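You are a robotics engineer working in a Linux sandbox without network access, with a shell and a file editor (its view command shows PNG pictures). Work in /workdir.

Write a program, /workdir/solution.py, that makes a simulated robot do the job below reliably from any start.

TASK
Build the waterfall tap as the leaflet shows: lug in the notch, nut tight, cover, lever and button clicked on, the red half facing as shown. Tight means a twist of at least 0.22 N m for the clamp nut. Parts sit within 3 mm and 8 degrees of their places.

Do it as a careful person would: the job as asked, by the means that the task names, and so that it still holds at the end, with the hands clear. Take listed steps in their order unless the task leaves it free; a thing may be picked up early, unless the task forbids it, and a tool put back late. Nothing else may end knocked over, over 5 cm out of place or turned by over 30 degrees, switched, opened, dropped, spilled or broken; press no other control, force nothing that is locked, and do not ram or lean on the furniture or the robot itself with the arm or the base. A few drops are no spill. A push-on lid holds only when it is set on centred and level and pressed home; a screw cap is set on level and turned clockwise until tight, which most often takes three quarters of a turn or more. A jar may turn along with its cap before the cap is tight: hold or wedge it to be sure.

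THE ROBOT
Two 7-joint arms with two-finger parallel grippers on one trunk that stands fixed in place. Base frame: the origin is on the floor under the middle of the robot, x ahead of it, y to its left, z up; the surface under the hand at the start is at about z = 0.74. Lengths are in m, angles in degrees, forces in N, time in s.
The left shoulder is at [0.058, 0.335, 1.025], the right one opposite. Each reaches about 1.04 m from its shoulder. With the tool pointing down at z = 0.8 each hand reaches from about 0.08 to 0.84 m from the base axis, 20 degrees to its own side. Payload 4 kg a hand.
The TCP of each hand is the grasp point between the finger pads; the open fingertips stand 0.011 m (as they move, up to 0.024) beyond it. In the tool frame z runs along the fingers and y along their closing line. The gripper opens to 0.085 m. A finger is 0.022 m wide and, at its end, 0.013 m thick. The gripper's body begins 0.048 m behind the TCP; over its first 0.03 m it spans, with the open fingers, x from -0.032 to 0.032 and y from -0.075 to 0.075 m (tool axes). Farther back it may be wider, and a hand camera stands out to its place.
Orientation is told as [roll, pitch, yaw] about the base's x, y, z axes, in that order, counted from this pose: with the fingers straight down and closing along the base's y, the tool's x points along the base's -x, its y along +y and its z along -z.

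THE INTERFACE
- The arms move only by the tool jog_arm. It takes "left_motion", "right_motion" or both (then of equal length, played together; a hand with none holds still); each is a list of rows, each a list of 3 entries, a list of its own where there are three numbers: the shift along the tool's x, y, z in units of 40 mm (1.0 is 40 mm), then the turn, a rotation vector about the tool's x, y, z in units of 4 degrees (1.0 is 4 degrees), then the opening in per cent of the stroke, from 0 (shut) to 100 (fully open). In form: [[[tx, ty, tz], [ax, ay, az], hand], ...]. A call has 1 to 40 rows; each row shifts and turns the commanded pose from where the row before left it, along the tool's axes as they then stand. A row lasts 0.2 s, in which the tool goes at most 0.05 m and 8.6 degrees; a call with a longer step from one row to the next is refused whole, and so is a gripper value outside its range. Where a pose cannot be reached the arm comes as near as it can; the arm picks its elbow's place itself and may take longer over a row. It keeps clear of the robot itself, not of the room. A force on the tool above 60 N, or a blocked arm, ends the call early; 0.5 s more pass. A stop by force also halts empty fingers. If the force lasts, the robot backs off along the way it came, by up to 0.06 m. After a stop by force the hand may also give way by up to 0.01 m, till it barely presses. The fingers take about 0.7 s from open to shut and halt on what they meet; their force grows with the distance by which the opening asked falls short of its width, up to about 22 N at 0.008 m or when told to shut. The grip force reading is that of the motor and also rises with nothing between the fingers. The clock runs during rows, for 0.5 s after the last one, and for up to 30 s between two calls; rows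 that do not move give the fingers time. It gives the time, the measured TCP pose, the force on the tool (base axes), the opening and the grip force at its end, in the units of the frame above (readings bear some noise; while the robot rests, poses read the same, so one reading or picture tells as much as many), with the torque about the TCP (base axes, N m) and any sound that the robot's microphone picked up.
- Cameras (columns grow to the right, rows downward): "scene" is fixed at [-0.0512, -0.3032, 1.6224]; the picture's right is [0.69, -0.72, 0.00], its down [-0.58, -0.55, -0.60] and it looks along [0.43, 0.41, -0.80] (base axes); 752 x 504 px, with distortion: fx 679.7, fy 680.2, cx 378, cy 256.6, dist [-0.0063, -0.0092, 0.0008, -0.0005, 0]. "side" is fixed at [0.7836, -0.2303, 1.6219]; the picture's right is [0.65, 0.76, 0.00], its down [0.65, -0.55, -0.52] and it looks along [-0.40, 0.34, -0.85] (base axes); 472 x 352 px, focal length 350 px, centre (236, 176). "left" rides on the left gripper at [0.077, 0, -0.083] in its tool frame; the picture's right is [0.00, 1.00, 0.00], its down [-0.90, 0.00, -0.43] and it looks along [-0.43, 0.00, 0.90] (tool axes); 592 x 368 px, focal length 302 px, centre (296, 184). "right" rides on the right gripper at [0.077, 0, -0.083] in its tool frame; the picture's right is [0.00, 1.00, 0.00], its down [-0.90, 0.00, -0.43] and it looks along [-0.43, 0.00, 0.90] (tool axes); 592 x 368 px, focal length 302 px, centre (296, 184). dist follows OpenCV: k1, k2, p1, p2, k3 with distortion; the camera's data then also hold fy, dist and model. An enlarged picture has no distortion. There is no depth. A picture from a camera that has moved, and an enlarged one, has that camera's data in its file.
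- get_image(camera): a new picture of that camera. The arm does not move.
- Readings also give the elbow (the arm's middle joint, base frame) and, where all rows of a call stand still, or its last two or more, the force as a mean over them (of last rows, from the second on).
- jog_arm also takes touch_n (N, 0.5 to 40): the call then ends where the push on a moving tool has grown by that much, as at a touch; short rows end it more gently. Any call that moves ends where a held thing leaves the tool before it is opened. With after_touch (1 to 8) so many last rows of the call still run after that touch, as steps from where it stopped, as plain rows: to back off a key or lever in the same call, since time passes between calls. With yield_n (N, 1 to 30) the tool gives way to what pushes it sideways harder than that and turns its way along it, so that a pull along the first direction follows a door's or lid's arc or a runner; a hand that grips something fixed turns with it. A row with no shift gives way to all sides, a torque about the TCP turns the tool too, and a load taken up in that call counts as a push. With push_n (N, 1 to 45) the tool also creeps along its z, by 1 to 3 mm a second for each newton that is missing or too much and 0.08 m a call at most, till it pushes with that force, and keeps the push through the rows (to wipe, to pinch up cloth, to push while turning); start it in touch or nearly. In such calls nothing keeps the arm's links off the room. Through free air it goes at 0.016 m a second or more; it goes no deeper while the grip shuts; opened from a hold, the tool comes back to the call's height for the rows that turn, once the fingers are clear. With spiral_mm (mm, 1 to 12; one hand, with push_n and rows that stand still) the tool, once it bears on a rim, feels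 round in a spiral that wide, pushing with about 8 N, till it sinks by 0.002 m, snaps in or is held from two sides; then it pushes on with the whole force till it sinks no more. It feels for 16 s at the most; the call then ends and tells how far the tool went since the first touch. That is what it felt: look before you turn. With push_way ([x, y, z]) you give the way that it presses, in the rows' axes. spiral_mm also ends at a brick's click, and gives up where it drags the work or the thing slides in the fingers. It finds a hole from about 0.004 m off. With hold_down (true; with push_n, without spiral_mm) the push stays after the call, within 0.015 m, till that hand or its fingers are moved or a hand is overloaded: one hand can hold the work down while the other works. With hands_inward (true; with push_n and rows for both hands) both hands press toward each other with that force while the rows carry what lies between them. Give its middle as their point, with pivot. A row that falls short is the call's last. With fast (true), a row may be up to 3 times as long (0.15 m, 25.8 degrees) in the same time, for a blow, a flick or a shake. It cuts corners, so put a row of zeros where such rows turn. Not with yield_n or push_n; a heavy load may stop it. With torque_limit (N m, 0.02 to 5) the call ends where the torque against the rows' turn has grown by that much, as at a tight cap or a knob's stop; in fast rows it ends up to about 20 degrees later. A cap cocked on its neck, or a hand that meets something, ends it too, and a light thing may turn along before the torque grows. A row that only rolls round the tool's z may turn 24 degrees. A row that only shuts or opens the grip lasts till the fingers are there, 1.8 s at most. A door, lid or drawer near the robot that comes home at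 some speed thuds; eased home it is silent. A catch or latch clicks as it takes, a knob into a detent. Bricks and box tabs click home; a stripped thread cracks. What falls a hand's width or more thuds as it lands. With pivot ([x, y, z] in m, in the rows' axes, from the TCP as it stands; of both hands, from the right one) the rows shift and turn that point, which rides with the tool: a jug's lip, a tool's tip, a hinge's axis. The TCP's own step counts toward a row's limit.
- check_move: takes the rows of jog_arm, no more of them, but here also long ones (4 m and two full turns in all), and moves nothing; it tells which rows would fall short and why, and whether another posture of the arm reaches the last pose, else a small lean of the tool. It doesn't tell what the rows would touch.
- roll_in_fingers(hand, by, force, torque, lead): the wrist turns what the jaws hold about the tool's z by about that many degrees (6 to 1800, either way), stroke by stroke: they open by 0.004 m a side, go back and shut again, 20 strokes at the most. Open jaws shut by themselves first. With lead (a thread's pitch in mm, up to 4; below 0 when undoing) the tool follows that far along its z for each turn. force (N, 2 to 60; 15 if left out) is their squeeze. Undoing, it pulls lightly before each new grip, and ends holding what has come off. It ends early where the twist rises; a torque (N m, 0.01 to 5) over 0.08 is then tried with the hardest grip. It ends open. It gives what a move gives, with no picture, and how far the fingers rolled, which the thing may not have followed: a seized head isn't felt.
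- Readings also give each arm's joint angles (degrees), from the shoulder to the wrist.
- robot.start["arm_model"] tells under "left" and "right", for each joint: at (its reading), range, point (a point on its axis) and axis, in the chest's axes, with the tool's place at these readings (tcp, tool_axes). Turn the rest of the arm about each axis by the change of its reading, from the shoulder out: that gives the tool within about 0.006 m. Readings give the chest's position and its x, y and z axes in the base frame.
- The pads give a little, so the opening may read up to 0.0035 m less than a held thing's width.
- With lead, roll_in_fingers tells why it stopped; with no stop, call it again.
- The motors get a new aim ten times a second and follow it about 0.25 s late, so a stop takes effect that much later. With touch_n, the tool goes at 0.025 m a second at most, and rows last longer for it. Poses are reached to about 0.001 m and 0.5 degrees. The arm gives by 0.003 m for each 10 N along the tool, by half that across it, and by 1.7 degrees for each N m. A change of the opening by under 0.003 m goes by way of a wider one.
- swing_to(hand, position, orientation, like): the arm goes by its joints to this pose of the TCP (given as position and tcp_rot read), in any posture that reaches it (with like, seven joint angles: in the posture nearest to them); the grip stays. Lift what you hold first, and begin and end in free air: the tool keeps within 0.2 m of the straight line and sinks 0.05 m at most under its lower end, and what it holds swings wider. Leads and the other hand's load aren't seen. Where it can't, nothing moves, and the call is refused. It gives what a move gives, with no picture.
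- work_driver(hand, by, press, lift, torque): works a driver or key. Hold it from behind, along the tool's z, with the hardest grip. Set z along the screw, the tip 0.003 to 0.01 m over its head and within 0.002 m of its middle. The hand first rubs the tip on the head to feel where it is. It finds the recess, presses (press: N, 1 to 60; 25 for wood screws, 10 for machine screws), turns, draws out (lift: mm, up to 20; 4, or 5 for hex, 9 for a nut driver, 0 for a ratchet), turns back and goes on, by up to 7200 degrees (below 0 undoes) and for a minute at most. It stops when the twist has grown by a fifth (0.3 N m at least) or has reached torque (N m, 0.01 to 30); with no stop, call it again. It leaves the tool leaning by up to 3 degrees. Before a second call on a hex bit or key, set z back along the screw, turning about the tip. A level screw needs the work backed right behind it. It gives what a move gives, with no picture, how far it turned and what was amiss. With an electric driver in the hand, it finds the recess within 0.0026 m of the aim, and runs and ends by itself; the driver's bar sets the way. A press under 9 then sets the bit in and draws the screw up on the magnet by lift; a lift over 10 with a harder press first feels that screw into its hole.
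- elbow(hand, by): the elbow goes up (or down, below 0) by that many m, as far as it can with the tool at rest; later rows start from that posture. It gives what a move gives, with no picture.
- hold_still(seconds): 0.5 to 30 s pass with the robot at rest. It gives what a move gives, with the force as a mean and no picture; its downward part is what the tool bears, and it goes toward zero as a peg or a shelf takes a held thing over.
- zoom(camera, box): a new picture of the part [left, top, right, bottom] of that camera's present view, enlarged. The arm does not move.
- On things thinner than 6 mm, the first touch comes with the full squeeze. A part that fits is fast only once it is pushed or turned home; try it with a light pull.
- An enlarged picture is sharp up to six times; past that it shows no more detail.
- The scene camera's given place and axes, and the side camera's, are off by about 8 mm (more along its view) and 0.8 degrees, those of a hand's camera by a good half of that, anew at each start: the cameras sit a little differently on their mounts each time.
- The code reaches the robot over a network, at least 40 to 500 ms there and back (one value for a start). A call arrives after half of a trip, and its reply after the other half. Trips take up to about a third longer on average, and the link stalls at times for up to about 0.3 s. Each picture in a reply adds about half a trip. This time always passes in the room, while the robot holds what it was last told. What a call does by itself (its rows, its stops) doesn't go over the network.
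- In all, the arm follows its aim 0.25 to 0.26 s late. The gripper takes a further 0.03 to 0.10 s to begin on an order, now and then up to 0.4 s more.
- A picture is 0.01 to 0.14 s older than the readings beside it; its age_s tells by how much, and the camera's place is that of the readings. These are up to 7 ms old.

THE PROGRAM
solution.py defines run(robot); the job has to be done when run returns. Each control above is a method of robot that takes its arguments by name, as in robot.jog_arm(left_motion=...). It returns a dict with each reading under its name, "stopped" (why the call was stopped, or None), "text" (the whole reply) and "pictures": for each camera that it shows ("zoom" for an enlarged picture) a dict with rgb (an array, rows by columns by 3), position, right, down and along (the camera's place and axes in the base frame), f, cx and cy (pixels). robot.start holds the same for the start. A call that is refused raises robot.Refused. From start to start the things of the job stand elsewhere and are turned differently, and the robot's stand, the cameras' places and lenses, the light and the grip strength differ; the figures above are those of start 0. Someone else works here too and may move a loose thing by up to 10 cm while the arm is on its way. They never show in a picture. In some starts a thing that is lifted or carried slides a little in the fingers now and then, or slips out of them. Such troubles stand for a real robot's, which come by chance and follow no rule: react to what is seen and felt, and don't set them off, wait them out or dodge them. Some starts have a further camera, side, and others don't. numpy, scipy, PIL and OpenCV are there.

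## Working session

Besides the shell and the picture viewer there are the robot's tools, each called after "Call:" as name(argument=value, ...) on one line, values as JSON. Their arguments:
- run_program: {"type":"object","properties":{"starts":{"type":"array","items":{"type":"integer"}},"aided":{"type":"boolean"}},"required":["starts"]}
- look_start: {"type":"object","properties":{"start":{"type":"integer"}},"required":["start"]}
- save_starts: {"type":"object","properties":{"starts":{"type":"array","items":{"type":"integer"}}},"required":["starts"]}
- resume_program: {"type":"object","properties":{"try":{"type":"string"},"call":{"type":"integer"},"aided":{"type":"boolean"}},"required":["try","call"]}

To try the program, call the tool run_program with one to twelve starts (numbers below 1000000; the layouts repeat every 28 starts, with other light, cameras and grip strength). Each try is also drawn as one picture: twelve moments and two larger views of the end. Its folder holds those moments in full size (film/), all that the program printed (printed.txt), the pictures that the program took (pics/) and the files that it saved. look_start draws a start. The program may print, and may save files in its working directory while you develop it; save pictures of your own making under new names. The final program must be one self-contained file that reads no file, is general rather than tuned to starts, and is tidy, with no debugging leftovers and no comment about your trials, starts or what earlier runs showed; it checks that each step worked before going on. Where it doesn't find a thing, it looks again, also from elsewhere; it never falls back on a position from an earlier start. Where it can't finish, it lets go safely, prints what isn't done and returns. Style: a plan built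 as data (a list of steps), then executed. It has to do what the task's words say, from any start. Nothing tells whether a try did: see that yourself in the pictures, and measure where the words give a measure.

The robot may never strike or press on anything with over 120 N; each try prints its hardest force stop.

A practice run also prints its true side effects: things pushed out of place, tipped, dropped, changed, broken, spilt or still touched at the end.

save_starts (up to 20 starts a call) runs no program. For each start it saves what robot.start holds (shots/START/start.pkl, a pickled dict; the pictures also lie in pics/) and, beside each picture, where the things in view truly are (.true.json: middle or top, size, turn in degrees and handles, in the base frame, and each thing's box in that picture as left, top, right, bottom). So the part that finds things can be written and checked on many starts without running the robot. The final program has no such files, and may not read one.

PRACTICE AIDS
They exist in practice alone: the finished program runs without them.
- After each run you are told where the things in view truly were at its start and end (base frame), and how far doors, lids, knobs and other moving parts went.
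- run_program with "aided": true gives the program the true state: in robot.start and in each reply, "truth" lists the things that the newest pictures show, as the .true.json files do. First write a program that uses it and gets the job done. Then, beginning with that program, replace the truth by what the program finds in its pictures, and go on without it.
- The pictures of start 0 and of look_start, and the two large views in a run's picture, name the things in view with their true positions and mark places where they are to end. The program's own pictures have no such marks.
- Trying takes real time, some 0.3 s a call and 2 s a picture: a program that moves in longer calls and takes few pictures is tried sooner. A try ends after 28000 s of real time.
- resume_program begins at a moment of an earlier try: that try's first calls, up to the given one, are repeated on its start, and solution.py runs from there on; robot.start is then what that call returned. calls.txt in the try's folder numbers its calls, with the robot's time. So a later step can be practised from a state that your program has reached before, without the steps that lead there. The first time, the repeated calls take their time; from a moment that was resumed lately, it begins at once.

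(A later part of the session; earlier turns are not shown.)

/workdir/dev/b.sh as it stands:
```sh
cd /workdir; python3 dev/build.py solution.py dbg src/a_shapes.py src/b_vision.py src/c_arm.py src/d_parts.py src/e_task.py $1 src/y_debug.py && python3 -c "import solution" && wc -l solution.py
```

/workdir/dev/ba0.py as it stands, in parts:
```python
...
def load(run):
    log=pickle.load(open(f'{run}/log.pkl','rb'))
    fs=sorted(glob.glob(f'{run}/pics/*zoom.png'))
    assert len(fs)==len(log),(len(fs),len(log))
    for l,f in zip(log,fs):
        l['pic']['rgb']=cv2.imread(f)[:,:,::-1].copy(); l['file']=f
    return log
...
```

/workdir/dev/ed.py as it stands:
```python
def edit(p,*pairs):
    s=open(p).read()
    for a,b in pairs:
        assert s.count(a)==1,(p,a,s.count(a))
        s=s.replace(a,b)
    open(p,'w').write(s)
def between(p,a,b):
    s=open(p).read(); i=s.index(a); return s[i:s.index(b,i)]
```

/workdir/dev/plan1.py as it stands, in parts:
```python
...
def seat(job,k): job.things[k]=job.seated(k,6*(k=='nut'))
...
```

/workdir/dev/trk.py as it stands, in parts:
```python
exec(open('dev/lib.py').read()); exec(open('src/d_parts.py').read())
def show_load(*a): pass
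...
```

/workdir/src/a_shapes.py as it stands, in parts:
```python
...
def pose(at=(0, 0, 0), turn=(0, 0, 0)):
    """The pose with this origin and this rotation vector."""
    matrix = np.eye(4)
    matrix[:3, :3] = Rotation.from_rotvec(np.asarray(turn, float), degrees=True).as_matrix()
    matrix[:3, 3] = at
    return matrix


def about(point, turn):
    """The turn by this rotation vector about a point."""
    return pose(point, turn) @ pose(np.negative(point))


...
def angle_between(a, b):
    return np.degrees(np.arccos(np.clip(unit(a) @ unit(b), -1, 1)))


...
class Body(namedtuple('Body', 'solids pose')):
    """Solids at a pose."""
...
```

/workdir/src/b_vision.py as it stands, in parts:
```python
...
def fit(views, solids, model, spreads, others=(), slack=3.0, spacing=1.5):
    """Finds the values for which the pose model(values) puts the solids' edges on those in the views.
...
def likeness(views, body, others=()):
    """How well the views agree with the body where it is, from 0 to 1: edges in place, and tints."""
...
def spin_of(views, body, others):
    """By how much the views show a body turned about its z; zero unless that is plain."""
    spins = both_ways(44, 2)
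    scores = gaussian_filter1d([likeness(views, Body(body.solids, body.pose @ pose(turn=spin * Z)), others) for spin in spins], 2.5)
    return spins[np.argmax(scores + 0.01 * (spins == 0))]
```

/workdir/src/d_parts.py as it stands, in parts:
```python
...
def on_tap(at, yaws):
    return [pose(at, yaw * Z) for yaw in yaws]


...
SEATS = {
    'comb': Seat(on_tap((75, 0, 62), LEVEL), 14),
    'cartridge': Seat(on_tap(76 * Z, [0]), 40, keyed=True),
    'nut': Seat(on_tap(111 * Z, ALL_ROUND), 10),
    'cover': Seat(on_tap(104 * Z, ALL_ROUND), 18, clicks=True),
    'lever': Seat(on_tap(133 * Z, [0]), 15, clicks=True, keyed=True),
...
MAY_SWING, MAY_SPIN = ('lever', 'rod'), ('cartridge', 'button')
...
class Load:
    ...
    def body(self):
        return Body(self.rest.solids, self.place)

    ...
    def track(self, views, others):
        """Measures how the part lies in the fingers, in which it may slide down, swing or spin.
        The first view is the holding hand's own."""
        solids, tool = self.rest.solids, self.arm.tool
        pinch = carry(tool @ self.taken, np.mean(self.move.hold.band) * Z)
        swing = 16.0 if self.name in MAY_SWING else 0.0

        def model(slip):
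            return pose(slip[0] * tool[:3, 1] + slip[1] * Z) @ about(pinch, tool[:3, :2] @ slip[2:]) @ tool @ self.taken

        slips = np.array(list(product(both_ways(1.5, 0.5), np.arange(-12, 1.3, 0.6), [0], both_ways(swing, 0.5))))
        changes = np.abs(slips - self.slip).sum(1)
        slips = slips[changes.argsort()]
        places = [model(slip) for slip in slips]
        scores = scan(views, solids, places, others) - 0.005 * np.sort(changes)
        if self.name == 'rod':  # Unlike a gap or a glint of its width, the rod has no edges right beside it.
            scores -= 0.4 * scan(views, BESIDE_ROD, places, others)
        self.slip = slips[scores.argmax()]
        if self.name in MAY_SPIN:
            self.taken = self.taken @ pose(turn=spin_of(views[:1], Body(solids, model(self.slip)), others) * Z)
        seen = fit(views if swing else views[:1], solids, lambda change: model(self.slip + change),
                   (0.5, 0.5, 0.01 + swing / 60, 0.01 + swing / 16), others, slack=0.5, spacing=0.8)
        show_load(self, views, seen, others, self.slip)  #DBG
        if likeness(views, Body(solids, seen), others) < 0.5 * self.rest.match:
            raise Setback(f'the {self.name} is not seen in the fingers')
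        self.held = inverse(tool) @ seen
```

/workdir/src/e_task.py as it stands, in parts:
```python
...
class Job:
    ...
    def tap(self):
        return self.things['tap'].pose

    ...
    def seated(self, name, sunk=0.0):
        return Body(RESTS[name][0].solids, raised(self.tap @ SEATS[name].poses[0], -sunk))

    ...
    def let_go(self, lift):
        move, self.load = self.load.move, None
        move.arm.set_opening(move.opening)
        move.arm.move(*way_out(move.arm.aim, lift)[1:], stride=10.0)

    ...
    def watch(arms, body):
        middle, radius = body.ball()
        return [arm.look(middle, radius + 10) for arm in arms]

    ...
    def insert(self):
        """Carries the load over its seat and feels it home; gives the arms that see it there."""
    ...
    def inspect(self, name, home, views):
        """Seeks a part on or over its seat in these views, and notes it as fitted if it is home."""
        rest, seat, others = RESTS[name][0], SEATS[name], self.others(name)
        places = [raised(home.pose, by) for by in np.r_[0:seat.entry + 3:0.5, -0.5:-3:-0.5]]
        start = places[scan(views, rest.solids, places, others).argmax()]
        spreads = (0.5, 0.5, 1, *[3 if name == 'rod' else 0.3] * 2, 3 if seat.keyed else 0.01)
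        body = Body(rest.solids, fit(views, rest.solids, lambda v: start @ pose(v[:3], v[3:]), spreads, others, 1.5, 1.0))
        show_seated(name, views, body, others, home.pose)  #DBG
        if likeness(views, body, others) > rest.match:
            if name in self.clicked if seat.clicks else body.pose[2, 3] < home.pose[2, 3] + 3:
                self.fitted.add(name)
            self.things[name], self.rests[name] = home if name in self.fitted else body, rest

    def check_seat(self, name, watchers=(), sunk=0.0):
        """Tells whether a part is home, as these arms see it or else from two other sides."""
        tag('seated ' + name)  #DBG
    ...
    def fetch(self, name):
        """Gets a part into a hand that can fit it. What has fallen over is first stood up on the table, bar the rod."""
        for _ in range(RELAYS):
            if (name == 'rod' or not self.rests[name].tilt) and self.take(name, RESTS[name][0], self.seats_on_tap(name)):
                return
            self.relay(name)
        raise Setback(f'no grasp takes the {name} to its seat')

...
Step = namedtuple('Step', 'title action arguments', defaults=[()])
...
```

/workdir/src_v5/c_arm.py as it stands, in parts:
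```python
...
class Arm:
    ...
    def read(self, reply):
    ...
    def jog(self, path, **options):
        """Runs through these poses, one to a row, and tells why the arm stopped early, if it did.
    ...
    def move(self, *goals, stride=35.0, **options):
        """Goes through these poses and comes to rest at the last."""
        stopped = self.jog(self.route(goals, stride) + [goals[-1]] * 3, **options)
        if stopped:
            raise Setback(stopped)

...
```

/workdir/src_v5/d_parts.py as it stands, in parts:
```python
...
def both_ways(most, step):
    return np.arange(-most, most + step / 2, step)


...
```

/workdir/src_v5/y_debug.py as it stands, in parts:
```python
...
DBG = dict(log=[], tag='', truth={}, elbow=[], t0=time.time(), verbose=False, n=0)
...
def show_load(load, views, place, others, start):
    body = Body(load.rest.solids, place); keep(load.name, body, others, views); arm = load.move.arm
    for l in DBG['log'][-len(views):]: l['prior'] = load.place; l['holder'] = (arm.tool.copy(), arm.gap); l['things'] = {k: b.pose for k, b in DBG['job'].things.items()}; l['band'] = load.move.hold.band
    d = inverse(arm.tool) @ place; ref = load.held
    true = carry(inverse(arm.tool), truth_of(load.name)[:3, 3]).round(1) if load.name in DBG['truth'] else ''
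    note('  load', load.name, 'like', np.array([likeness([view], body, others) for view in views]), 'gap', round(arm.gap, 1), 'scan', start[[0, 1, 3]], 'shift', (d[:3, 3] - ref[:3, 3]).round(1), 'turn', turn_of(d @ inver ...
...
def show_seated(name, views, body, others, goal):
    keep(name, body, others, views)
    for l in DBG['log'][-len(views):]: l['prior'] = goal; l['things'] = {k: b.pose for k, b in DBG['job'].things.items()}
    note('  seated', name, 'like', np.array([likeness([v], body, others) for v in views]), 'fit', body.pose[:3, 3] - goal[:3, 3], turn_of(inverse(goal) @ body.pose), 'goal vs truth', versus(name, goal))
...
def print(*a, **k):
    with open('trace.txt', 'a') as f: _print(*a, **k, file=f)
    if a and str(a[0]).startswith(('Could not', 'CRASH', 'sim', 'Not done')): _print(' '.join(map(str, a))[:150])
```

```bash
cd /workdir; export OMP_NUM_THREADS=1 OPENBLAS_NUM_THREADS=1; cp -r src src_v6; cat > /tmp/e9.py <<'EOF'
exec(open('dev/ed.py').read())
edit('src/b_vision.py',
("""    spins = both_ways(44, 2)
    scores = gaussian_filter1d([likeness(views, Body(body.solids, body.pose @ pose(turn=spin * Z)), others) for spin in spins], 2.5)
    return spins[np.argmax(scores + 0.01 * (spins == 0))]""",
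"""    spins = both_ways(42, 3)
    scores = [likeness(views, Body(body.solids, body.pose @ pose(turn=spin * Z)), others) for spin in spins]
    return spins[np.argmax(gaussian_filter1d(scores, 1.5) + 0.025 * (spins == 0))]"""))
edit('src/d_parts.py',
("""        if self.name in MAY_SPIN:
            self.taken = self.taken @ pose(turn=spin_of(views[:1], Body(solids, model(self.slip)), others) * Z)
""",""),
("""        show_load(self, views""","""        if self.name in MAY_SPIN:
            spin = pose(turn=spin_of(views, Body(solids, seen), others) * Z)
            self.taken, seen = self.taken @ spin, seen @ spin
        show_load(self, views"""))
EOF
python3 /tmp/e9.py; grep -n "hold\b\|jog\|^[0-9]" runs/031_start121/calls.txt | tail -5; grep -n "" runs/031_start121/calls.txt | sed -n '1,3p'; grep -n "seated button\|insert button\|pick rod" runs/031_start121/trace.txt | head; cat src/y_debug.py | head -120
```

```text
482:482 1178.4 s jog_arm
483:483 1180.5 s swing_to
484:484 1181.8 s jog_arm
485:485 1184.6 s jog_arm
486:486 1186.5 s jog_arm
1:1 4.3 s jog_arm
2:2 7.3 s jog_arm
3:3 7.5 s get_image
72:    [948] insert button r [505.4 -79.6 186.9] F[-0.3  0.   0.6] gap 18.7 | row 6 (right hand): touch | 
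74:[948]   insert button off [0.09 0.76 4.71] click False
75:    [952] insert button r [505.8 -80.1 182.6] F[1.3 0.2 0.2] gap 18.7 | row 3 (right hand): it sank and bears again, or is held from two sides | the right tool went since the first touch: [0.0005, -0.0003, -0.0003] | heard: snap
76:    [953] insert button r [505.9 -80.1 182.6] F[ 0.3  0.3 -0.2] gap 18.7 | row 4 (right hand): touch | 
77:[958]   seated button like [0.74 0.72] fit [ 0.38 -0.17  0.44] [-0.04 -0.07 -2.34] goal vs truth err [0.6 0.2 0.5] yaw 19 tilt 0
79:[992] pick rod rod like 0.72 [588.74 134.04   4.  ] err [-0.3  1.   0. ] yaw 154 tilt 2


import pickle, time
DBG = dict(log=[], tag='', truth={}, elbow=[], t0=time.time(), verbose=False, n=0)
SHORT = {'flow comb': 'comb', 'tap cartridge': 'cartridge', 'pop-up rod': 'rod', 'clamp nut': 'nut', 'dome cover': 'cover',
         'mixer lever': 'lever', 'red and blue index button': 'button', 'rod stand': 'stand', 'leaflet': 'leaflet'}
def note_truth(reply):
    for t in reply.get('truth') or []:
        if t['name'] in SHORT: DBG['truth'][SHORT[t['name']]] = dict(t, time=DBG.get('time',0))
def trace(arm, reply):
    note_truth(reply)
    DBG['time'] = reply['time_s']
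    DBG['elbow'].append((reply['time_s'], arm.side, reply[arm.side + '_elbow'], reply[arm.side + '_joint angles'], arm.tool[:3, 3].round(), round(arm.twist(arm.tool))))
    known = ('time_s', 'left_', 'right_', 'chest', 'left joints', 'right joints', 'stopped in', 'picture', 'truth', 'zoom')
    extra = ' | '.join(x for x in reply.get('text', '').split('\n') if x and not x.startswith(known))
    if DBG['verbose'] or reply.get('stopped') or 'heard' in extra or 'leant' in extra:
        if not reply.get('pictures'):
            print(f"    [{reply['time_s']:.0f}] {DBG['tag']} {arm.side[0]} {arm.tool[:3,3].round(1)} F{arm.force} gap {arm.gap:.1f} | {(reply.get('stopped') or '').split('; the commanded')[0].replace('the force on the tool changed by as much as was asked', 'touch').replace('stopped in ', '')} | {extra[:300]}")
def record(arm, reply):
    (name, pic), = reply['pictures'].items(); note_truth(reply)
    DBG['log'].append(dict(tag=DBG['tag'], side=arm.side, name=name, pic={k: v for k, v in pic.items() if k != 'rgb'}, png=cv2.imencode('.png', pic['rgb'])[1],
                           tool=arm.tool.copy(), gap=arm.gap, mount=arm.mount.copy(), truth=reply.get('truth'), time=DBG['time']))
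def tag(text): DBG['tag'] = text
def dump(**extra):
    pickle.dump(dict(log=DBG['log'], elbow=DBG['elbow'], **extra), open('log.pkl', 'wb'))
    e = [x for x in DBG['elbow'] if x[1] == 'left']
    print('sim', DBG['time'], 'real', round(time.time() - DBG['t0']), 'pictures', len(DBG['log']), 'calls', len(DBG['elbow']), 'max left elbow y', max(x[2][1] for x in e), 'swings', DBG.get('swings'), 'turn', np.round(max(DBG.get('turns', [0])), 1))
def truth_of(name):
    t = DBG['truth'][name]; c = to_mm(t['centre']); yaw = t['yaw'] - 90
    back = {'lever': 22, 'cartridge': 1.5}.get(name, 0)
    return pose([*(c - back * heading(yaw))[:2], t['foot_top_z'][0] * 1000 - TABLE_HEIGHT], yaw * Z)
np.set_printoptions(precision=1, suppress=True, linewidth=200)
def fmt(a):
    if isinstance(a, np.ndarray) and a.shape == (4, 4): return f'{a[:3,3]}r{turn_of(a)}'
    if isinstance(a, np.ndarray): return np.array2string(a, precision=2)
    if isinstance(a, (float, np.floating)): return f'{a:.2f}'
    return str(a)
def note(*a): print(f"[{DBG.get('time',0):.0f}]", *map(fmt, a))
def versus(name, place):
    if name not in DBG['truth']: return ''
    t = DBG['truth'][name]; E = truth_of(name); e = (bearing(place[:3, 0]) - bearing(E[:3, 0]) + 180) % 360 - 180
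    return f"err {place[:3,3]-E[:3,3]} yaw {e:.0f} tilt {t['tilt']}" + ('' if t['time'] == DBG['time'] else ' (stale)')
def keep(name, body, others, views):
    for l in DBG['log'][-len(views):]: l.setdefault('bodies', []).append((name, body.pose.copy())); l['things'] = {k: b.pose for k, b in DBG['job'].things.items()}
def show_measure(name, views, body, others, score):
    keep(name, body, others, views); note(DBG['tag'], name, 'like', score, body.pose[:3, 3], versus(name, body.pose))
def show_load(load, views, place, others, start):
    body = Body(load.rest.solids, place); keep(load.name, body, others, views); arm = load.move.arm
    for l in DBG['log'][-len(views):]: l['prior'] = load.place; l['holder'] = (arm.tool.copy(), arm.gap); l['things'] = {k: b.pose for k, b in DBG['job'].things.items()}; l['band'] = load.move.hold.band
    d = inverse(arm.tool) @ place; ref = load.held
    true = carry(inverse(arm.tool), truth_of(load.name)[:3, 3]).round(1) if load.name in DBG['truth'] else ''
    note('  load', load.name, 'like', np.array([likeness([view], body, others) for view in views]), 'gap', round(arm.gap, 1), 'scan', start[[0, 1, 3]], 'shift', (d[:3, 3] - ref[:3, 3]).round(1), 'turn', turn_of(d @ inverse(ref)).round(1), 'true', true, versus(load.name, place))
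def show_handover(name, plans):
    if not plans: return note('handover', name, None)
    c, g, t, m = min(plans, key=lambda p: p[0])
    note('handover', name, len(plans), 'cost', c, 'giver', g.arm.side, 'room', room_between(g, t), 'postures', g.arm.posture(m @ g.pick).round(), t.arm.posture(m @ t.pick).round(), 'leans', [round(angle_between((m @ x.pick)[:3, 2], -Z)) for x in (g, t)])
def show_meeting(job, taker, giver):
    note('  meeting', 'taker', taker.joints, taker.force, taker.gap, taker.tool[:3, 3] - taker.aim[:3, 3], 'giver', giver.joints, giver.gap, versus(job.load.name, job.load.place)); job.watch([taker], job.load.body)
    keep(job.load.name, job.load.body, [], [0])
def show_move(name, place, move):
    if move.arm is None: return note('plan', name, None)
    t = (move.goal if place is None else place) @ move.pick; g = move.goal @ move.pick; a = move.arm
    note('plan', name, a.side, 'cost', move.cost, 'open', move.opening, 'leans', round(angle_between(t[:3, 2], -Z)), round(angle_between(g[:3, 2], -Z)), 'tcp', move.pick[:3, 3].round(1), 'twists', round(a.twist(t)), round(a.twist(g)), 'len', round(np.linalg.norm(a.to_wrist(t))), round(np.linalg.norm(a.to_wrist(g))))
def show_insert(load, miss):
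    note('  insert', load.name, 'off', miss, 'click', load.move.arm.clicked)
def show_seated(name, views, body, others, goal):
    keep(name, body, others, views)
    for l in DBG['log'][-len(views):]: l['prior'] = goal; l['things'] = {k: b.pose for k, b in DBG['job'].things.items()}
    note('  seated', name, 'like', np.array([likeness([v], body, others) for v in views]), 'fit', body.pose[:3, 3] - goal[:3, 3], turn_of(inverse(goal) @ body.pose), 'goal vs truth', versus(name, goal))
_run = run
def run(robot):
    import traceback
    try: _run(robot)
    except Exception as e:
        print(traceback.format_exc()); print('CRASH', repr(e)[:200])
    job = DBG['job']; dump(things={k: b.pose for k, b in job.things.items()}, mounts={a.side: a.mount for a in job.arms})

_print = print
def print(*a, **k):
    with open('trace.txt', 'a') as f: _print(*a, **k, file=f)
    if a and str(a[0]).startswith(('Could not', 'CRASH', 'sim', 'Not done')): _print(' '.join(map(str, a))[:150])
```

```bash
cd /workdir; export OMP_NUM_THREADS=1 OPENBLAS_NUM_THREADS=1; sed -i 's/for e in s\[.events.\]\[:1 if spin or swing or slide else 6\]/for e in s["events"][:1 if spin or swing or slide else int(os.environ.get("K",6))]/' dev/trk.py; (K=1 python3 dev/trk.py button,cartridge "[(0,0,0),(12,0,0)]" > /tmp/trk2.txt 2>&1 &) ; sleep 1; tail -60 runs/031_start121/printed.txt | cut -c1-220
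```

```text
Could not click the cover on: stopped in row 1 (right hand): the held thing left the tool; the commanded pose is now the measured one
Could not click the cover on: stopped in row 8 (right hand): the held thing left the tool; the commanded pose is now the measured one
Could not set the rod into its guide: the rod does not go in
sim 1186.5 real 1954 pictures 114 calls 374 max left elbow y 0.4218 swings 7 turn 0.4
```

```bash
cd /workdir; cat dev/h_tip.py | head -40; grep -n "resume\|robot.start" dev/h_*.py dev/p6*.py | head; ls runs | tail -30; sed -n 66,80p runs/031_start121/trace.txt | cut -c1-260; grep -n " 95[0-9]\.\| 96[0-9]\." runs/031_start121/calls.txt
```

```text
def tip_over(job, name, index):
    if name not in job.things: return
    rest = RESTS[name][index]
    move = job.plan_move(name, job.seat_on_table(name, rest))
    if not move: return print('Could not plan tip', name, index)
    job.pick_up(name, move); job.set_down(move.goal, move.seat.entry)
    tag(f'tipped {name} {index}')
    note('TIPPED', name, index, move.goal)
    found = job.identify(name, RESTS[name][name == 'rod':], Body(rest.solids, move.goal))
    note('   truth', DBG['truth'].get(name))
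    if not found or job.rests[name] is not rest:
        job.things[name], job.rests[name] = Body(rest.solids, move.goal), rest
def shots(job): job.survey_round_tap()
PLAN = PLAN[:4] + [Step('tip ' + n, tip_over, [n, 1]) for n in ('comb', 'cartridge', 'nut', 'cover', 'button', 'rod')] + [Step('shots', shots)] \
    + [Step('tip ' + n, tip_over, [n, 2]) for n in ('comb', 'nut', 'cover', 'button')] + [Step('shots', shots)]
dev/h_drop.py:6:    rng = np.random.default_rng(int(job.tap[0, 3] * 1000 + job.robot.start['left_position'][0] * 1e6) + len(job.handled))
dev/h_drop2.py:6:    rng = np.random.default_rng(int(job.tap[0, 3] * 1000 + job.robot.start['left_position'][0] * 1e6) + len(job.handled))
dev/h_leaf.py:3:    t = [x for x in job.robot.start['truth'] if x['name'] == 'leaflet']
030_start46
030_start47
030_start49
030_start50
030_start51
030_start52
031_start114
031_start120
031_start121
031_start122
031_start123
031_start124
031_start125
031_start126
031_start127
031_start128
031_start129
031_start130
032_start0
032_start1
032_start10
032_start11
032_start2
032_start3
032_start4
032_start5
032_start6
032_start7
032_start8
032_start9
    [887] insert lever r [505.6 -80.1 161.2] F[-0.2  0.1 -1.8] gap 43.1 | row 12 (right hand): touch | heard: snap
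[891]   seated lever like [0.45 0.48] fit [ 0.13 -0.08 -0.38] [-0.24  0.12 -1.27] goal vs truth err [0.6 0.6 0.5] yaw 1 tilt 0
[891] plan button right cost 3.03 open 35.00 leans 0 0 tcp [-0.   0.  31.3] twists -1 -42 len 591 555
[906] pick button button like 0.83 [514.5   36.58   0.  ] err [0.5 0.6 0. ] yaw 1 tilt 0
[925]   witness 5.31 40 [340.78  16.   381.18]
[936]   load button like [0.65 0.51] gap 18.70 scan [ 0.   0.6 -0. ] shift [ 0.  -0.3 -0.7] turn [ 0. -0. -0.] true [-0.2  0.4 31.6] err [0.3 0.7 0.9] yaw 19 tilt 1
    [948] insert button r [505.4 -79.6 186.9] F[-0.3  0.   0.6] gap 18.7 | row 6 (right hand): touch | 
[948]   load button like [0.65 0.56] gap 18.70 scan [ 0.   0.6 -0. ] shift [ 0.  -0.1 -0.1] turn [-0. -0. -0.] true [-0.6 -0.4 30.9] err [ 0.7 -0.   0.3] yaw 19 tilt 1
[948]   insert button off [0.09 0.76 4.71] click False
    [952] insert button r [505.8 -80.1 182.6] F[1.3 0.2 0.2] gap 18.7 | row 3 (right hand): it sank and bears again, or is held from two sides | the right tool went since the first touch: [0.0005, -0.0003, -0.0003] | heard: snap
    [953] insert button r [505.9 -80.1 182.6] F[ 0.3  0.3 -0.2] gap 18.7 | row 4 (right hand): touch | 
[958]   seated button like [0.74 0.72] fit [ 0.38 -0.17  0.44] [-0.04 -0.07 -2.34] goal vs truth err [0.6 0.2 0.5] yaw 19 tilt 0
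[958] plan rod left cost 4.99 open 30.00 leans 2 0 tcp [ -0.8  -2.9 101.5] twists -71 52 len 591 658
[992] pick rod rod like 0.72 [588.74 134.04   4.  ] err [-0.3  1.   0. ] yaw 154 tilt 2
[1020]   witness 4.43 45 [ 671.17 -249.89  383.18]
375:375 952.0 s jog_arm
376:376 953.4 s jog_arm
377:377 954.6 s jog_arm
378:378 957.5 s jog_arm
379:379 957.8 s zoom
380:380 958.2 s zoom
```

```bash
cd /workdir; cat > solution.py <<'EOF'
import numpy as np
def run(robot):
    def show(r):
        b=[t for t in r.get('truth') or [] if 'button' in t['name']]
        print(r['right_position'], r['right_tcp_rot'], r['right_wrist_force'], r['right_ft_torque'], r['right_grip_width'], r['stopped'], [l for l in r['text'].split('\n') if 'heard' in l], b and (b[0]['yaw'], b[0]['centre']))
    show(robot.start)
    d=(robot.start['right_position'][2]*1000-740-183.0)
    o=100*35/85
    show(robot.jog_arm(right_motion=[[[0,0,d/40/16],[0,0,0],o]]*16+[[[0,0,0],[0,0,0],o]]*2, touch_n=5))
    show(robot.jog_arm(right_motion=[[[0,0,0],[0,0,0],0]]))
    show(robot.get_image(camera='right'))
    show(robot.jog_arm(right_motion=[[[0,0,0],[0,0,-0.25],0]]*19+[[[0,0,0],[0,0,0],0]]*2, torque_limit=0.15))
    show(robot.get_image(camera='right'))
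    show(robot.jog_arm(right_motion=[[[0,0,0],[0,0,0],o]]))
    show(robot.jog_arm(right_motion=[[[0,0,-0.25],[0,0,0],o]]*8))
    show(robot.get_image(camera='right'))
EOF
```

```text
(no output)
```

Call:
resume_program(try="031_start121", call=378, aided=true)

```text
start 121: the program crashed; ended at 970 s after 3 calls; force stops 0; side effects: none; picture: runs/033_start121/film.png
truly, at the start (base frame, m): flow comb middle [0.501, 0.126, 0.753], turned 78.0 degrees; tap cartridge middle [0.403, -0.014, 0.775], turned -180.0 degrees; pop-up rod middle [0.589, 0.133, 0.79], turned -64.0 degrees; clamp nut middle [0.363, 0.058, 0.748], turned -143.0 degrees; dome cover middle [0.428, -0.202, 0.753], turned 146.0 degrees; mixer lever middle [0.603, 0.022, 0.752], turned -147.0 degrees; red and blue index button middle [0.514, 0.036, 0.747], turned -40.0 degrees; leaflet middle [0.828, -0.2, 0.873], turned -72.0 degrees; rod stand middle [0.588, 0.134, 0.756], turned -64.0 degrees
truly, at the end (base frame, m): flow comb middle [0.429, -0.081, 0.815], turned 90.0 degrees; tap cartridge middle [0.504, -0.08, 0.851], turned -92.0 degrees; pop-up rod middle [0.589, 0.133, 0.79], turned -64.0 degrees; clamp nut middle [0.505, -0.08, 0.853], turned -48.0 degrees; dome cover middle [0.446, -0.226, 0.753], turned 147.0 degrees; mixer lever middle [0.603, 0.022, 0.752], turned -147.0 degrees; red and blue index button middle [0.514, 0.036, 0.747], turned -40.0 degrees; rod stand middle [0.588, 0.134, 0.756], turned -64.0 degrees; leaflet middle [0.828, -0.2, 0.873], turned -72.0 degrees
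[0.5046, -0.0868, 0.9863] [0.0, 1.1, -171.6] [0.2, -0.2, 0.4] [0.0, -0.02, 0.03] 0.0349 None [] (-40.0, [0.514, 0.036, 0.747])
[0.5063, -0.0868, 0.9228] [0.0, 1.1, -171.6] [-0.4, -0.3, 0.7] [0.03, -0.03, 0.0] 0.0349 None [] (-40.0, [0.514, 0.036, 0.747])
[0.5063, -0.0868, 0.9229] [0.0, 1.1, -171.6] [0.5, -0.5, -0.2] [-0.03, -0.03, 0.0] 0.0001 None [] (-40.0, [0.514, 0.036, 0.747])
Traceback (most recent call last):
  File "solution.py", line 11, in run
    show(robot.get_image(camera='right'))
    ~~~~^^^^^^^^^^^^^^^^^^^^^^^^^^^^^^^^^
  File "solution.py", line 5, in show
    print(r['right_position'], r['right_tcp_rot'], r['right_wrist_force'], r['right_ft_torque'], r['right_grip_width'], r['stopped'], [l for l in r['text'].split('\n') if 'heard' in l], b and (b[0]['yaw'], b[0]['centre']))
          ~^^^^^^^^^^^^^^^^^^
KeyError: 'right_position'
```

```bash
cd /workdir; sed -i "s/print(r\['right_position'\], r\['right_tcp_rot'\], r\['right_wrist_force'\], r\['right_ft_torque'\], r\['right_grip_width'\], r\['stopped'\]/print([r.get('right_'+k) for k in ('position','tcp_rot','wrist_force','ft_torque','grip_width')], r.get('stopped')/" solution.py; for s in 114 120 122 123 124 126 127 128 129; do echo $s $(cat runs/031_start$s/printed.txt | wc -l) $(grep "plan button" runs/031_start$s/trace.txt | tail -1 | cut -c1-60) $(grep "insert button [rl]" runs/031_start$s/trace.txt | tail -1| cut -c1-60) $(grep "seated button" runs/031_start$s/trace.txt | cut -c1-8); done
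```

```text
114 1 [793] plan button left cost 3.20 open 35.00 leans 0 0 tcp [ [850] insert button l [504.7 20.5 182.7] F[-0.5 -1. -0 [854]
120 1 [830] plan button right cost 7.03 open 35.00 leans 12 12 tcp [909] insert button r [ 398. -126.3 184.5] F[0.4 0.4 0 [914]
122 1 [768] plan button right cost 4.04 open 35.00 leans 0 0 tcp [ [827] insert button r [404.5 19.1 182.5] F[ 1.2 1.7 -1 [831]
123 1 [702] plan button left cost 3.56 open 35.00 leans 0 0 tcp [- [771] insert button l [454.7 69.8 182.6] F[ 0.4 -0.5 -1 [775]
124 1 [787] plan button right cost 3.04 open 35.00 leans 0 0 tcp [ [859] insert button r [405.5 -80.3 183.3] F[ 0.4 1.7 -1 [864]
126 1 [750] plan button right cost 3.47 open 35.00 leans 0 0 tcp [ [817] insert button r [505.1 -30. 182.9] F[ 0.8 -0.3 0 [821]
127 1 [768] plan button right cost 3.15 open 35.00 leans 0 0 tcp [ [825] insert button r [503.9 19.8 182.2] F[-0.7 1.4 -0 [829]
128 1 [869] plan button right cost 12.42 open 35.00 leans 52 52 tc [984] insert button r [641.2 -80.9 181.7] F[ 1.5 0.1 -1 [989]
129 1 [706] plan button right cost 3.18 open 35.00 leans 0 0 tcp [ [754] insert button r [455.4 -80.5 182.6] F[ 0.5 -1.3 -0 [758]
```

```bash
cd /workdir; grep " 75[2-9]\.[0-9] s" runs/031_start129/calls.txt
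```

```text
309 753.3 s jog_arm
310 754.5 s jog_arm
311 755.5 s jog_arm
312 758.3 s jog_arm
313 758.4 s zoom
314 758.6 s zoom
```

Call:
resume_program(try="031_start129", call=312, aided=true)

```text
start 129: the program ran to its end; ended at 798 s after 8 calls; force stops 0; side effects: none; picture: runs/034_start129/film.png
truly, at the start (base frame, m): flow comb middle [0.328, 0.042, 0.753], turned -1.0 degrees; tap cartridge middle [0.572, 0.22, 0.775], turned 78.0 degrees; pop-up rod middle [0.406, 0.027, 0.79], turned -51.0 degrees; clamp nut middle [0.336, 0.197, 0.748], turned 61.0 degrees; dome cover middle [0.551, 0.08, 0.753], turned -82.0 degrees; mixer lever middle [0.546, -0.076, 0.752], turned -58.0 degrees; red and blue index button middle [0.44, -0.35, 0.747], turned -159.0 degrees; rod stand middle [0.405, 0.028, 0.756], turned -51.0 degrees; leaflet middle [0.783, -0.147, 0.873], turned -84.0 degrees
truly, at the end (base frame, m): flow comb middle [0.38, -0.081, 0.815], turned -90.0 degrees; tap cartridge middle [0.454, -0.08, 0.851], turned -90.0 degrees; pop-up rod middle [0.406, 0.027, 0.79], turned -51.0 degrees; clamp nut middle [0.455, -0.08, 0.853], turned -29.0 degrees; dome cover middle [0.54, 0.072, 0.753], turned -90.0 degrees; mixer lever middle [0.546, -0.076, 0.752], turned -58.0 degrees; red and blue index button middle [0.44, -0.35, 0.747], turned -159.0 degrees; rod stand middle [0.405, 0.028, 0.756], turned -51.0 degrees; leaflet middle [0.783, -0.147, 0.873], turned -84.0 degrees
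[[0.4566, -0.0786, 0.9867], [-0.6, 0.7, -159.3], [-0.1, 0.0, -0.1], [0.0, 0.02, 0.0], 0.0349] None [] (-159.0, [0.44, -0.35, 0.747])
[[0.4571, -0.0778, 0.9228], [-0.6, 0.7, -159.3], [-0.2, 0.0, 0.3], [-0.01, 0.02, 0.02], 0.0349] None [] (-159.0, [0.44, -0.35, 0.747])
[[0.4571, -0.0778, 0.9229], [-0.6, 0.7, -159.3], [-0.4, -1.1, 0.1], [0.0, -0.01, 0.01], 0.0002] None [] (-159.0, [0.44, -0.35, 0.747])
[None, None, None, None, None] None [] (-159.0, [0.44, -0.35, 0.747])
[[0.4572, -0.0771, 0.9223], [-0.4, 0.7, -140.5], [-0.5, 0.8, 0.3], [0.03, -0.02, -0.03], 0.0002] None [] (-159.0, [0.44, -0.35, 0.747])
[None, None, None, None, None] None [] (-159.0, [0.44, -0.35, 0.747])
[[0.4571, -0.0771, 0.9223], [-0.4, 0.7, -140.5], [0.2, -0.2, -0.7], [0.02, -0.02, -0.02], 0.0349] None [] (-159.0, [0.44, -0.35, 0.747])
[[0.4565, -0.0786, 1.0029], [-0.4, 0.7, -140.5], [0.1, -0.9, -0.1], [-0.01, -0.01, 0.0], 0.0349] None [] (-159.0, [0.44, -0.35, 0.747])
[None, None, None, None, None] None [] (-159.0, [0.44, -0.35, 0.747])
```

```bash
cd /workdir; cat /tmp/trk2.txt; cat > /tmp/e10.py <<'EOF'
exec(open('dev/ed.py').read())
edit('src/e_task.py',
("""        body = Body(rest.solids, fit(views, rest.solids, lambda v: start @ pose(v[:3], v[3:]), spreads, others, 1.5, 1.0))
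        show_seated(name, views, body, others, home.pose)  #DBG
        if likeness(views, body, others) > rest.match:
            if name in self.clicked if seat.clicks else body.pose[2, 3] < home.pose[2, 3] + 3:
                self.fitted.add(name)
""","""        body = Body(rest.solids, fit(views, rest.solids, lambda v: start @ pose(v[:3], v[3:]), spreads, others, 1.5, 1.0))
        spin = spin_of(views, body, others) if name == 'button' else 0
        body = Body(rest.solids, body.pose @ pose(turn=spin * Z))
        show_seated(name, views, body, others, home.pose)  #DBG
        if likeness(views, body, others) > rest.match:
            down = name in self.clicked if seat.clicks else body.pose[2, 3] < home.pose[2, 3] + 3
            if down and angle_between(body.pose[:3, 0], home.pose[:3, 0]) < 8:
                self.fitted.add(name)
"""))
EOF
python3 /tmp/e10.py
cat > dev/h_spin.py <<'EOF'


def askew(job):
    true = SEATS['button']
    SEATS['button'] = true._replace(poses=on_tap(151 * Z, [20]))
    job.fetch('button'); SEATS['button'] = true
    job.insert(); move = job.load.move; arm = move.arm
    job.clicked.add('button')
    def say(t): job.watch([arm], job.seated('button')); print('sim-test', t, DBG['truth']['button']['yaw'], DBG['truth']['button']['centre'], arm.reply['stopped'], arm.reply[arm.side + '_ft_torque'], arm.gap)
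    say('inserted')
    if int(job.tap[0, 3] // 50) % 2 or True:
        centre = job.seated('button').pose[:3, 3]; start = arm.aim
        arm.jog([about(centre, -a * Z) @ start for a in range(1, 9)] + [about(centre, -8 * Z) @ start] * 2, torque_limit=0.12)
        say('turned 8')
    job.let_go(move.seat.entry)
    say('let go')
    print('sim-test check', job.check_seat('button', [arm]))
PLAN = PLAN[:-3] + [Step('askew', askew)] + [PLAN[-3], PLAN[-1]]
EOF
sh dev/b.sh dev/h_spin.py
```

```text
button (0, 0, 0) 31 mean [0.73 0.56 0.48 0.33] bad 0 | old [0.73 0.56 1.06 0.33] bad 1 lost 0 t 4.5
button (12, 0, 0) 31 mean [0.73 0.56 1.7  0.33] bad 3 | old [0.73 0.56 1.06 0.33] bad 1 lost 0 t 4.6
      026_start20 728 [ 0.44 -0.31 -6.03 -0.69] old [ 0.44 -0.11 -0.03 -0.69] tilt 1 
      028_start20 994 [ 0.66 -0.42 -8.17  0.2 ] old [ 0.68 -0.37  0.83  0.2 ] tilt 0 
      031_start123 759 [ 1.31  0.31 12.12  0.1 ] old [1.34 0.3  0.12 0.1 ] tilt 0 
cartridge (0, 0, 0) 32 mean [0.57 0.51 1.11 0.21] bad 0 | old [0.58 0.51 1.24 0.21] bad 1 lost 0 t 13.6
cartridge (12, 0, 0) 32 mean [0.64 0.55 3.33 0.21] bad 10 | old [0.58 0.51 1.24 0.21] bad 1 lost 0 t 13.8
      025_start14 336 [ 0.98 -0.25 -4.28  0.  ] old [ 0.91 -0.16 -1.28  0.  ] tilt 0 
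      026_start21 556 [ 0.68  0.54 11.05  0.3 ] old [ 0.34  0.65 -0.95  0.3 ] tilt 0 
      028_start1 335 [ 0.45 -0.02 11.17  0.22] old [ 0.21 -0.08 -0.83  0.22] tilt 0 
      028_start5 319 [ 0.2   0.97 -5.68  0.2 ] old [0.03 0.93 0.32 0.2 ] tilt 0 
      031_start114 380 [ 0.91  0.97 -4.07  0.14] old [0.9  1.03 1.93 0.14] tilt 0 
      031_start123 341 [ 0.75  0.11 -4.71 -0.86] old [ 0.63  0.24  1.29 -0.86] tilt 1 
      031_start124 394 [ 0.88  1.06 -5.49  0.1 ] old [ 0.91  1.2  -2.49  0.1 ] tilt 0 
      031_start125 357 [ 0.59 -0.93 11.03  0.22] old [ 0.38 -0.98 -0.97  0.22] tilt 0 
      031_start128 428 [ 0.71 -0.09 -4.1   0.14] old [ 0.83 -0.28 -1.1   0.14] tilt 0 
      031_start129 354 [ 0.73 -0.92 -4.15  0.1 ] old [ 0.68 -0.87 -1.15  0.1 ] tilt 0 
1772 solution.py
```

Call:
run_program(starts=[140,141], aided=true)

```text
start 140: the program ran to its end; ended at 1241 s after 461 calls; force stops 0; side effects: none; picture: runs/035_start140/film.png
truly, at the start (base frame, m): flow comb middle [0.295, 0.2, 0.753], turned 92.0 degrees; tap cartridge middle [0.467, 0.247, 0.775], turned -143.0 degrees; pop-up rod middle [0.356, 0.142, 0.79], turned -96.0 degrees; clamp nut middle [0.461, 0.133, 0.748], turned 142.0 degrees; dome cover middle [0.345, -0.045, 0.753], turned -2.0 degrees; mixer lever middle [0.366, -0.18, 0.752], turned -74.0 degrees; red and blue index button middle [0.589, -0.237, 0.747], turned 7.0 degrees; rod stand middle [0.356, 0.143, 0.756], turned -96.0 degrees; leaflet middle [0.719, 0.07, 0.873], turned -96.0 degrees
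truly, at the end (base frame, m): flow comb middle [0.38, 0.02, 0.815], turned 90.0 degrees; tap cartridge middle [0.453, 0.02, 0.851], turned -91.0 degrees; pop-up rod middle [0.356, 0.142, 0.79], turned -96.0 degrees; clamp nut middle [0.455, 0.02, 0.853], turned 82.0 degrees; dome cover middle [0.455, 0.02, 0.857], turned 43.0 degrees; mixer lever middle [0.538, -0.203, 0.759], turned 157.0 degrees; red and blue index button middle [0.589, -0.237, 0.747], turned 7.0 degrees; rod stand middle [0.356, 0.143, 0.756], turned -96.0 degrees
Could not click the lever on: the fingers missed the lever
Could not click the lever on: stopped in row 8 (right hand): the held thing left the tool; the commanded pose is now the measured one
Could not click the lever on: the lever is not in sight
Not done: click the lever on; askew; click the button in, red half to the left; take the hands clear
sim 1240.9 real 1742 pictures 117 calls 346 max left elbow y 0.4014 swings 10 turn 0.6

start 141: the program ran to its end; ended at 864 s after 337 calls; force stops 0; side effects: none; picture: runs/035_start141/film.png
truly, at the start (base frame, m): flow comb middle [0.454, 0.184, 0.753], turned -122.0 degrees; tap cartridge middle [0.358, 0.172, 0.775], turned -72.0 degrees; pop-up rod middle [0.549, 0.177, 0.79], turned -104.0 degrees; clamp nut middle [0.43, 0.114, 0.748], turned 6.0 degrees; dome cover middle [0.523, -0.148, 0.753], turned -103.0 degrees; mixer lever middle [0.384, -0.165, 0.752], turned 101.0 degrees; red and blue index button middle [0.462, -0.073, 0.747], turned 63.0 degrees; rod stand middle [0.549, 0.179, 0.756], turned -104.0 degrees
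truly, at the end (base frame, m): flow comb middle [0.38, 0.02, 0.815], turned -90.0 degrees; tap cartridge middle [0.453, 0.02, 0.851], turned -91.0 degrees; pop-up rod middle [0.549, 0.177, 0.79], turned -104.0 degrees; clamp nut middle [0.455, 0.02, 0.853], turned -69.0 degrees; dome cover middle [0.455, 0.02, 0.857], turned -59.0 degrees; mixer lever middle [0.433, 0.02, 0.885], turned -90.0 degrees; red and blue index button middle [0.455, 0.02, 0.899], turned -79.0 degrees; rod stand middle [0.549, 0.179, 0.756], turned -104.0 degrees
sim-test inserted -71.0 [0.455, 0.02, 0.899] stopped in row 7 (left hand): the force on the tool changed by as much as was asked; the commanded pose n
sim-test turned 8 -79.0 [0.455, 0.02, 0.899] None [0.06, 0.06, 0.0] 18.700000000000003
sim-test let go -79.0 [0.455, 0.02, 0.899] None [0.01, 0.0, 0.01] 35.7
sim-test check True
sim 863.7 real 1299 pictures 73 calls 266 max left elbow y 0.5643 swings 11 turn 0.4
```

```bash
cd /workdir; grep -n -A60 "plan lever" runs/035_start140/trace.txt | sed -n '1,75p' | cut -c1-230; tail -8 runs/035_start141/trace.txt | cut -c1-230
```

```text
48:[664] plan lever right cost 2.69 open 60.00 leans 0 0 tcp [-0.   0.  26.9] twists -22 -54 len 368 562
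49-[681] pick lever lever like 0.48 [ 387.51 -175.15    0.  ] err [ 0.4 -1.2  0. ] yaw -0 tilt 0
50-Could not click the lever on: the fingers missed the lever
51-[731] find lever lever like 0.60 [ 460.49 -221.97    0.  ] err [-0.8 -0.6  0. ] yaw 0 tilt 0
52-[731] find lever lever like 0.35 [ 461.61 -224.08   24.1 ] err [ 0.4 -2.7 24.1] yaw 2 tilt 0
53:[731] plan lever right cost 2.57 open 60.00 leans 0 0 tcp [-0.   0.  26.9] twists 1 -54 len 419 562
54-[743] pick lever lever like 0.48 [ 461.05 -221.98    0.  ] err [-0.2 -0.6  0. ] yaw -0 tilt 0
55-    [764] pick lever r [ 460.1 -221.8  113.2] F[ 0.2  0.5 -0.3] gap 0.1 | row 8 (right hand): the held thing left the tool | 
56-Could not click the lever on: stopped in row 8 (right hand): the held thing left the tool; the commanded pose is now the measured one
57-[804] find lever lever like 0.21 [ 519.82 -198.83    0.  ] err [-9.6 24.4 10. ] yaw -91 tilt 90
58-[804] find lever lever like 0.18 [ 520.46 -203.15   24.1 ] err [-8.9 20.1 34.1] yaw -90 tilt 90
59-[826] find lever lever like 0.10 [268.95  56.88   0.  ] err [-260.5  280.1   10. ] yaw 117 tilt 90
60-[826] find lever lever like 0.10 [262.46  42.3   24.1 ] err [-266.9  265.6   34.1] yaw 105 tilt 90
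61-[843] find lever lever like 0.12 [241.13  97.2    0.  ] err [-288.3  320.5   10. ] yaw -135 tilt 90
62-[843] find lever lever like 0.11 [239.17  93.15  24.1 ] err [-290.2  316.4   34.1] yaw 121 tilt 90
63-[875] find lever lever like 0.23 [430.84  61.81  13.5 ] err [-98.6 285.1  23.5] yaw -60 tilt 90
64-[875] find lever lever like 0.22 [422.73  56.27  37.6 ] err [-106.7  279.5   47.6] yaw -60 tilt 90
65-[893] find lever lever like 0.18 [422.42 -28.22  13.5 ] err [-107.   195.    23.5] yaw -67 tilt 90
66-[893] find lever lever like 0.22 [429.47 -25.51  37.6 ] err [-99.9 197.7  47.6] yaw 47 tilt 90
67-[909] find lever lever like 0.18 [498.43 -33.29  13.5 ] err [-31.  190.   23.5] yaw 108 tilt 90
68-[909] find lever lever like 0.22 [499.78 -30.6   37.6 ] err [-29.6 192.7  47.6] yaw 112 tilt 90
69-[923]   seated lever like [0.35 0.33] fit [ 0.29  0.14 -1.81] [-0.01  0.18 -0.25] goal vs truth err [-74.7 242.8 143.1] yaw 113 tilt 90
70-[971] find lever lever like 0.10 [257.29 192.05   0.  ] err [-272.1  415.3   10. ] yaw 152 tilt 90
71-[971] find lever lever like 0.09 [255.48 198.96  24.1 ] err [-273.9  422.2   34.1] yaw 154 tilt 90
72-[993] find lever lever like 0.20 [ 516.35 -193.08    0.  ] err [-13.1  30.2  10. ] yaw -90 tilt 90
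73-[993] find lever lever like 0.17 [ 521.44 -198.53   24.1 ] err [-8.  24.7 34.1] yaw -91 tilt 90
74-[1022] find lever lever like 0.20 [432.7  -26.09  13.5 ] err [-96.7 197.2  23.5] yaw -62 tilt 90
75-[1022] find lever lever like 0.19 [427.27 -24.43  37.6 ] err [-102.1  198.8   47.6] yaw -62 tilt 90
76-[1046] find lever lever like 0.21 [431.01  60.4   13.5 ] err [-98.4 283.6  23.5] yaw -67 tilt 90
77-[1046] find lever lever like 0.23 [424.72  58.95  37.6 ] err [-104.7  282.2   47.6] yaw -66 tilt 90
78-[1067] find lever lever like 0.19 [470.39 -23.36  13.5 ] err [-59.  199.9  23.5] yaw 119 tilt 90
79-[1067] find lever lever like 0.21 [475.77 -28.77  37.6 ] err [-53.6 194.5  47.6] yaw 113 tilt 90
80-[1082]   seated lever like [0.27 0.23] fit [ 0.37  0.17 -1.77] [ 0.02 -0.18 -0.63] goal vs truth err [-74.7 242.8 143.1] yaw 113 tilt 90
81-[1123] find lever lever like 0.21 [ 518.46 -201.7     0.  ] err [-10.9  21.6  10. ] yaw -88 tilt 90
82-[1123] find lever lever like 0.19 [ 520.71 -203.15   24.1 ] err [-8.7 20.1 34.1] yaw -90 tilt 90
83-[1144] find lever lever like 0.11 [270.24  99.92   0.  ] err [-259.2  323.2   10. ] yaw 118 tilt 90
84-[1144] find lever lever like 0.08 [262.85  90.98  24.1 ] err [-266.5  314.2   34.1] yaw 119 tilt 90
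85-[1169] find lever lever like 0.19 [492.2  -18.97  13.5 ] err [-37.2 204.3  23.5] yaw 109 tilt 90
86-[1169] find lever lever like 0.22 [499.15 -30.53  37.6 ] err [-30.3 192.7  47.6] yaw 113 tilt 90
87-[1187] find lever lever like 0.26 [441.25  64.26  13.5 ] err [-88.2 287.5  23.5] yaw -65 tilt 90
88-[1187] find lever lever like 0.27 [447.83  68.2   37.6 ] err [-81.6 291.4  47.6] yaw -67 tilt 90
89-[1211] find lever lever like 0.23 [498.22  64.03  13.5 ] err [-31.2 287.3  23.5] yaw 114 tilt 90
90-[1211] find lever lever like 0.25 [499.58  59.84  37.6 ] err [-29.8 283.1  47.6] yaw -150 tilt 90
91-[1232]   seated lever like [0.32 0.33] fit [0.55 0.42 1.07] [ 0.1  -0.04 -0.16] goal vs truth err [-74.7 242.8 143.1] yaw 113 tilt 90
92-Could not click the lever on: the lever is not in sight
93-Not done: click the lever on; askew; click the button in, red half to the left; take the hands clear
94-sim 1240.9 real 1742 pictures 117 calls 346 max left elbow y 0.4014 swings 10 turn 0.6
[825]   load button like [0.74 0.41] gap 18.70 scan [ 0.   1.2 -0. ] shift [ 0.  -0.2 -0.4] turn [-0.  0.  0.] true [ 0.7  0.3 30.1] err [0.1 0.5 0.1] yaw 1 tilt 0
    [838] insert button l [454.6  20.2 181.7] F[-0.7 -0.6  1.2] gap 18.7 | row 7 (left hand): touch | heard: snap
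sim-test inserted -71.0 [0.455, 0.02, 0.899] stopped in row 7 (left hand): the force on the tool changed by as much as was asked; the commanded pose now lies on the row's line, as far along as the tool got [0.03, 0.01, 0.0] 18.700
sim-test turned 8 -79.0 [0.455, 0.02, 0.899] None [0.06, 0.06, 0.0] 18.700000000000003
sim-test let go -79.0 [0.455, 0.02, 0.899] None [0.01, 0.0, 0.01] 35.7
[845]   seated button like [0.9] fit [ 0.04 -0.27 -0.08] [-0.08  0.03  3.72] goal vs truth err [-0.3  0.2  0.5] yaw -11 tilt 0
sim-test check True
sim 863.7 real 1299 pictures 73 calls 266 max left elbow y 0.5643 swings 11 turn 0.4
```

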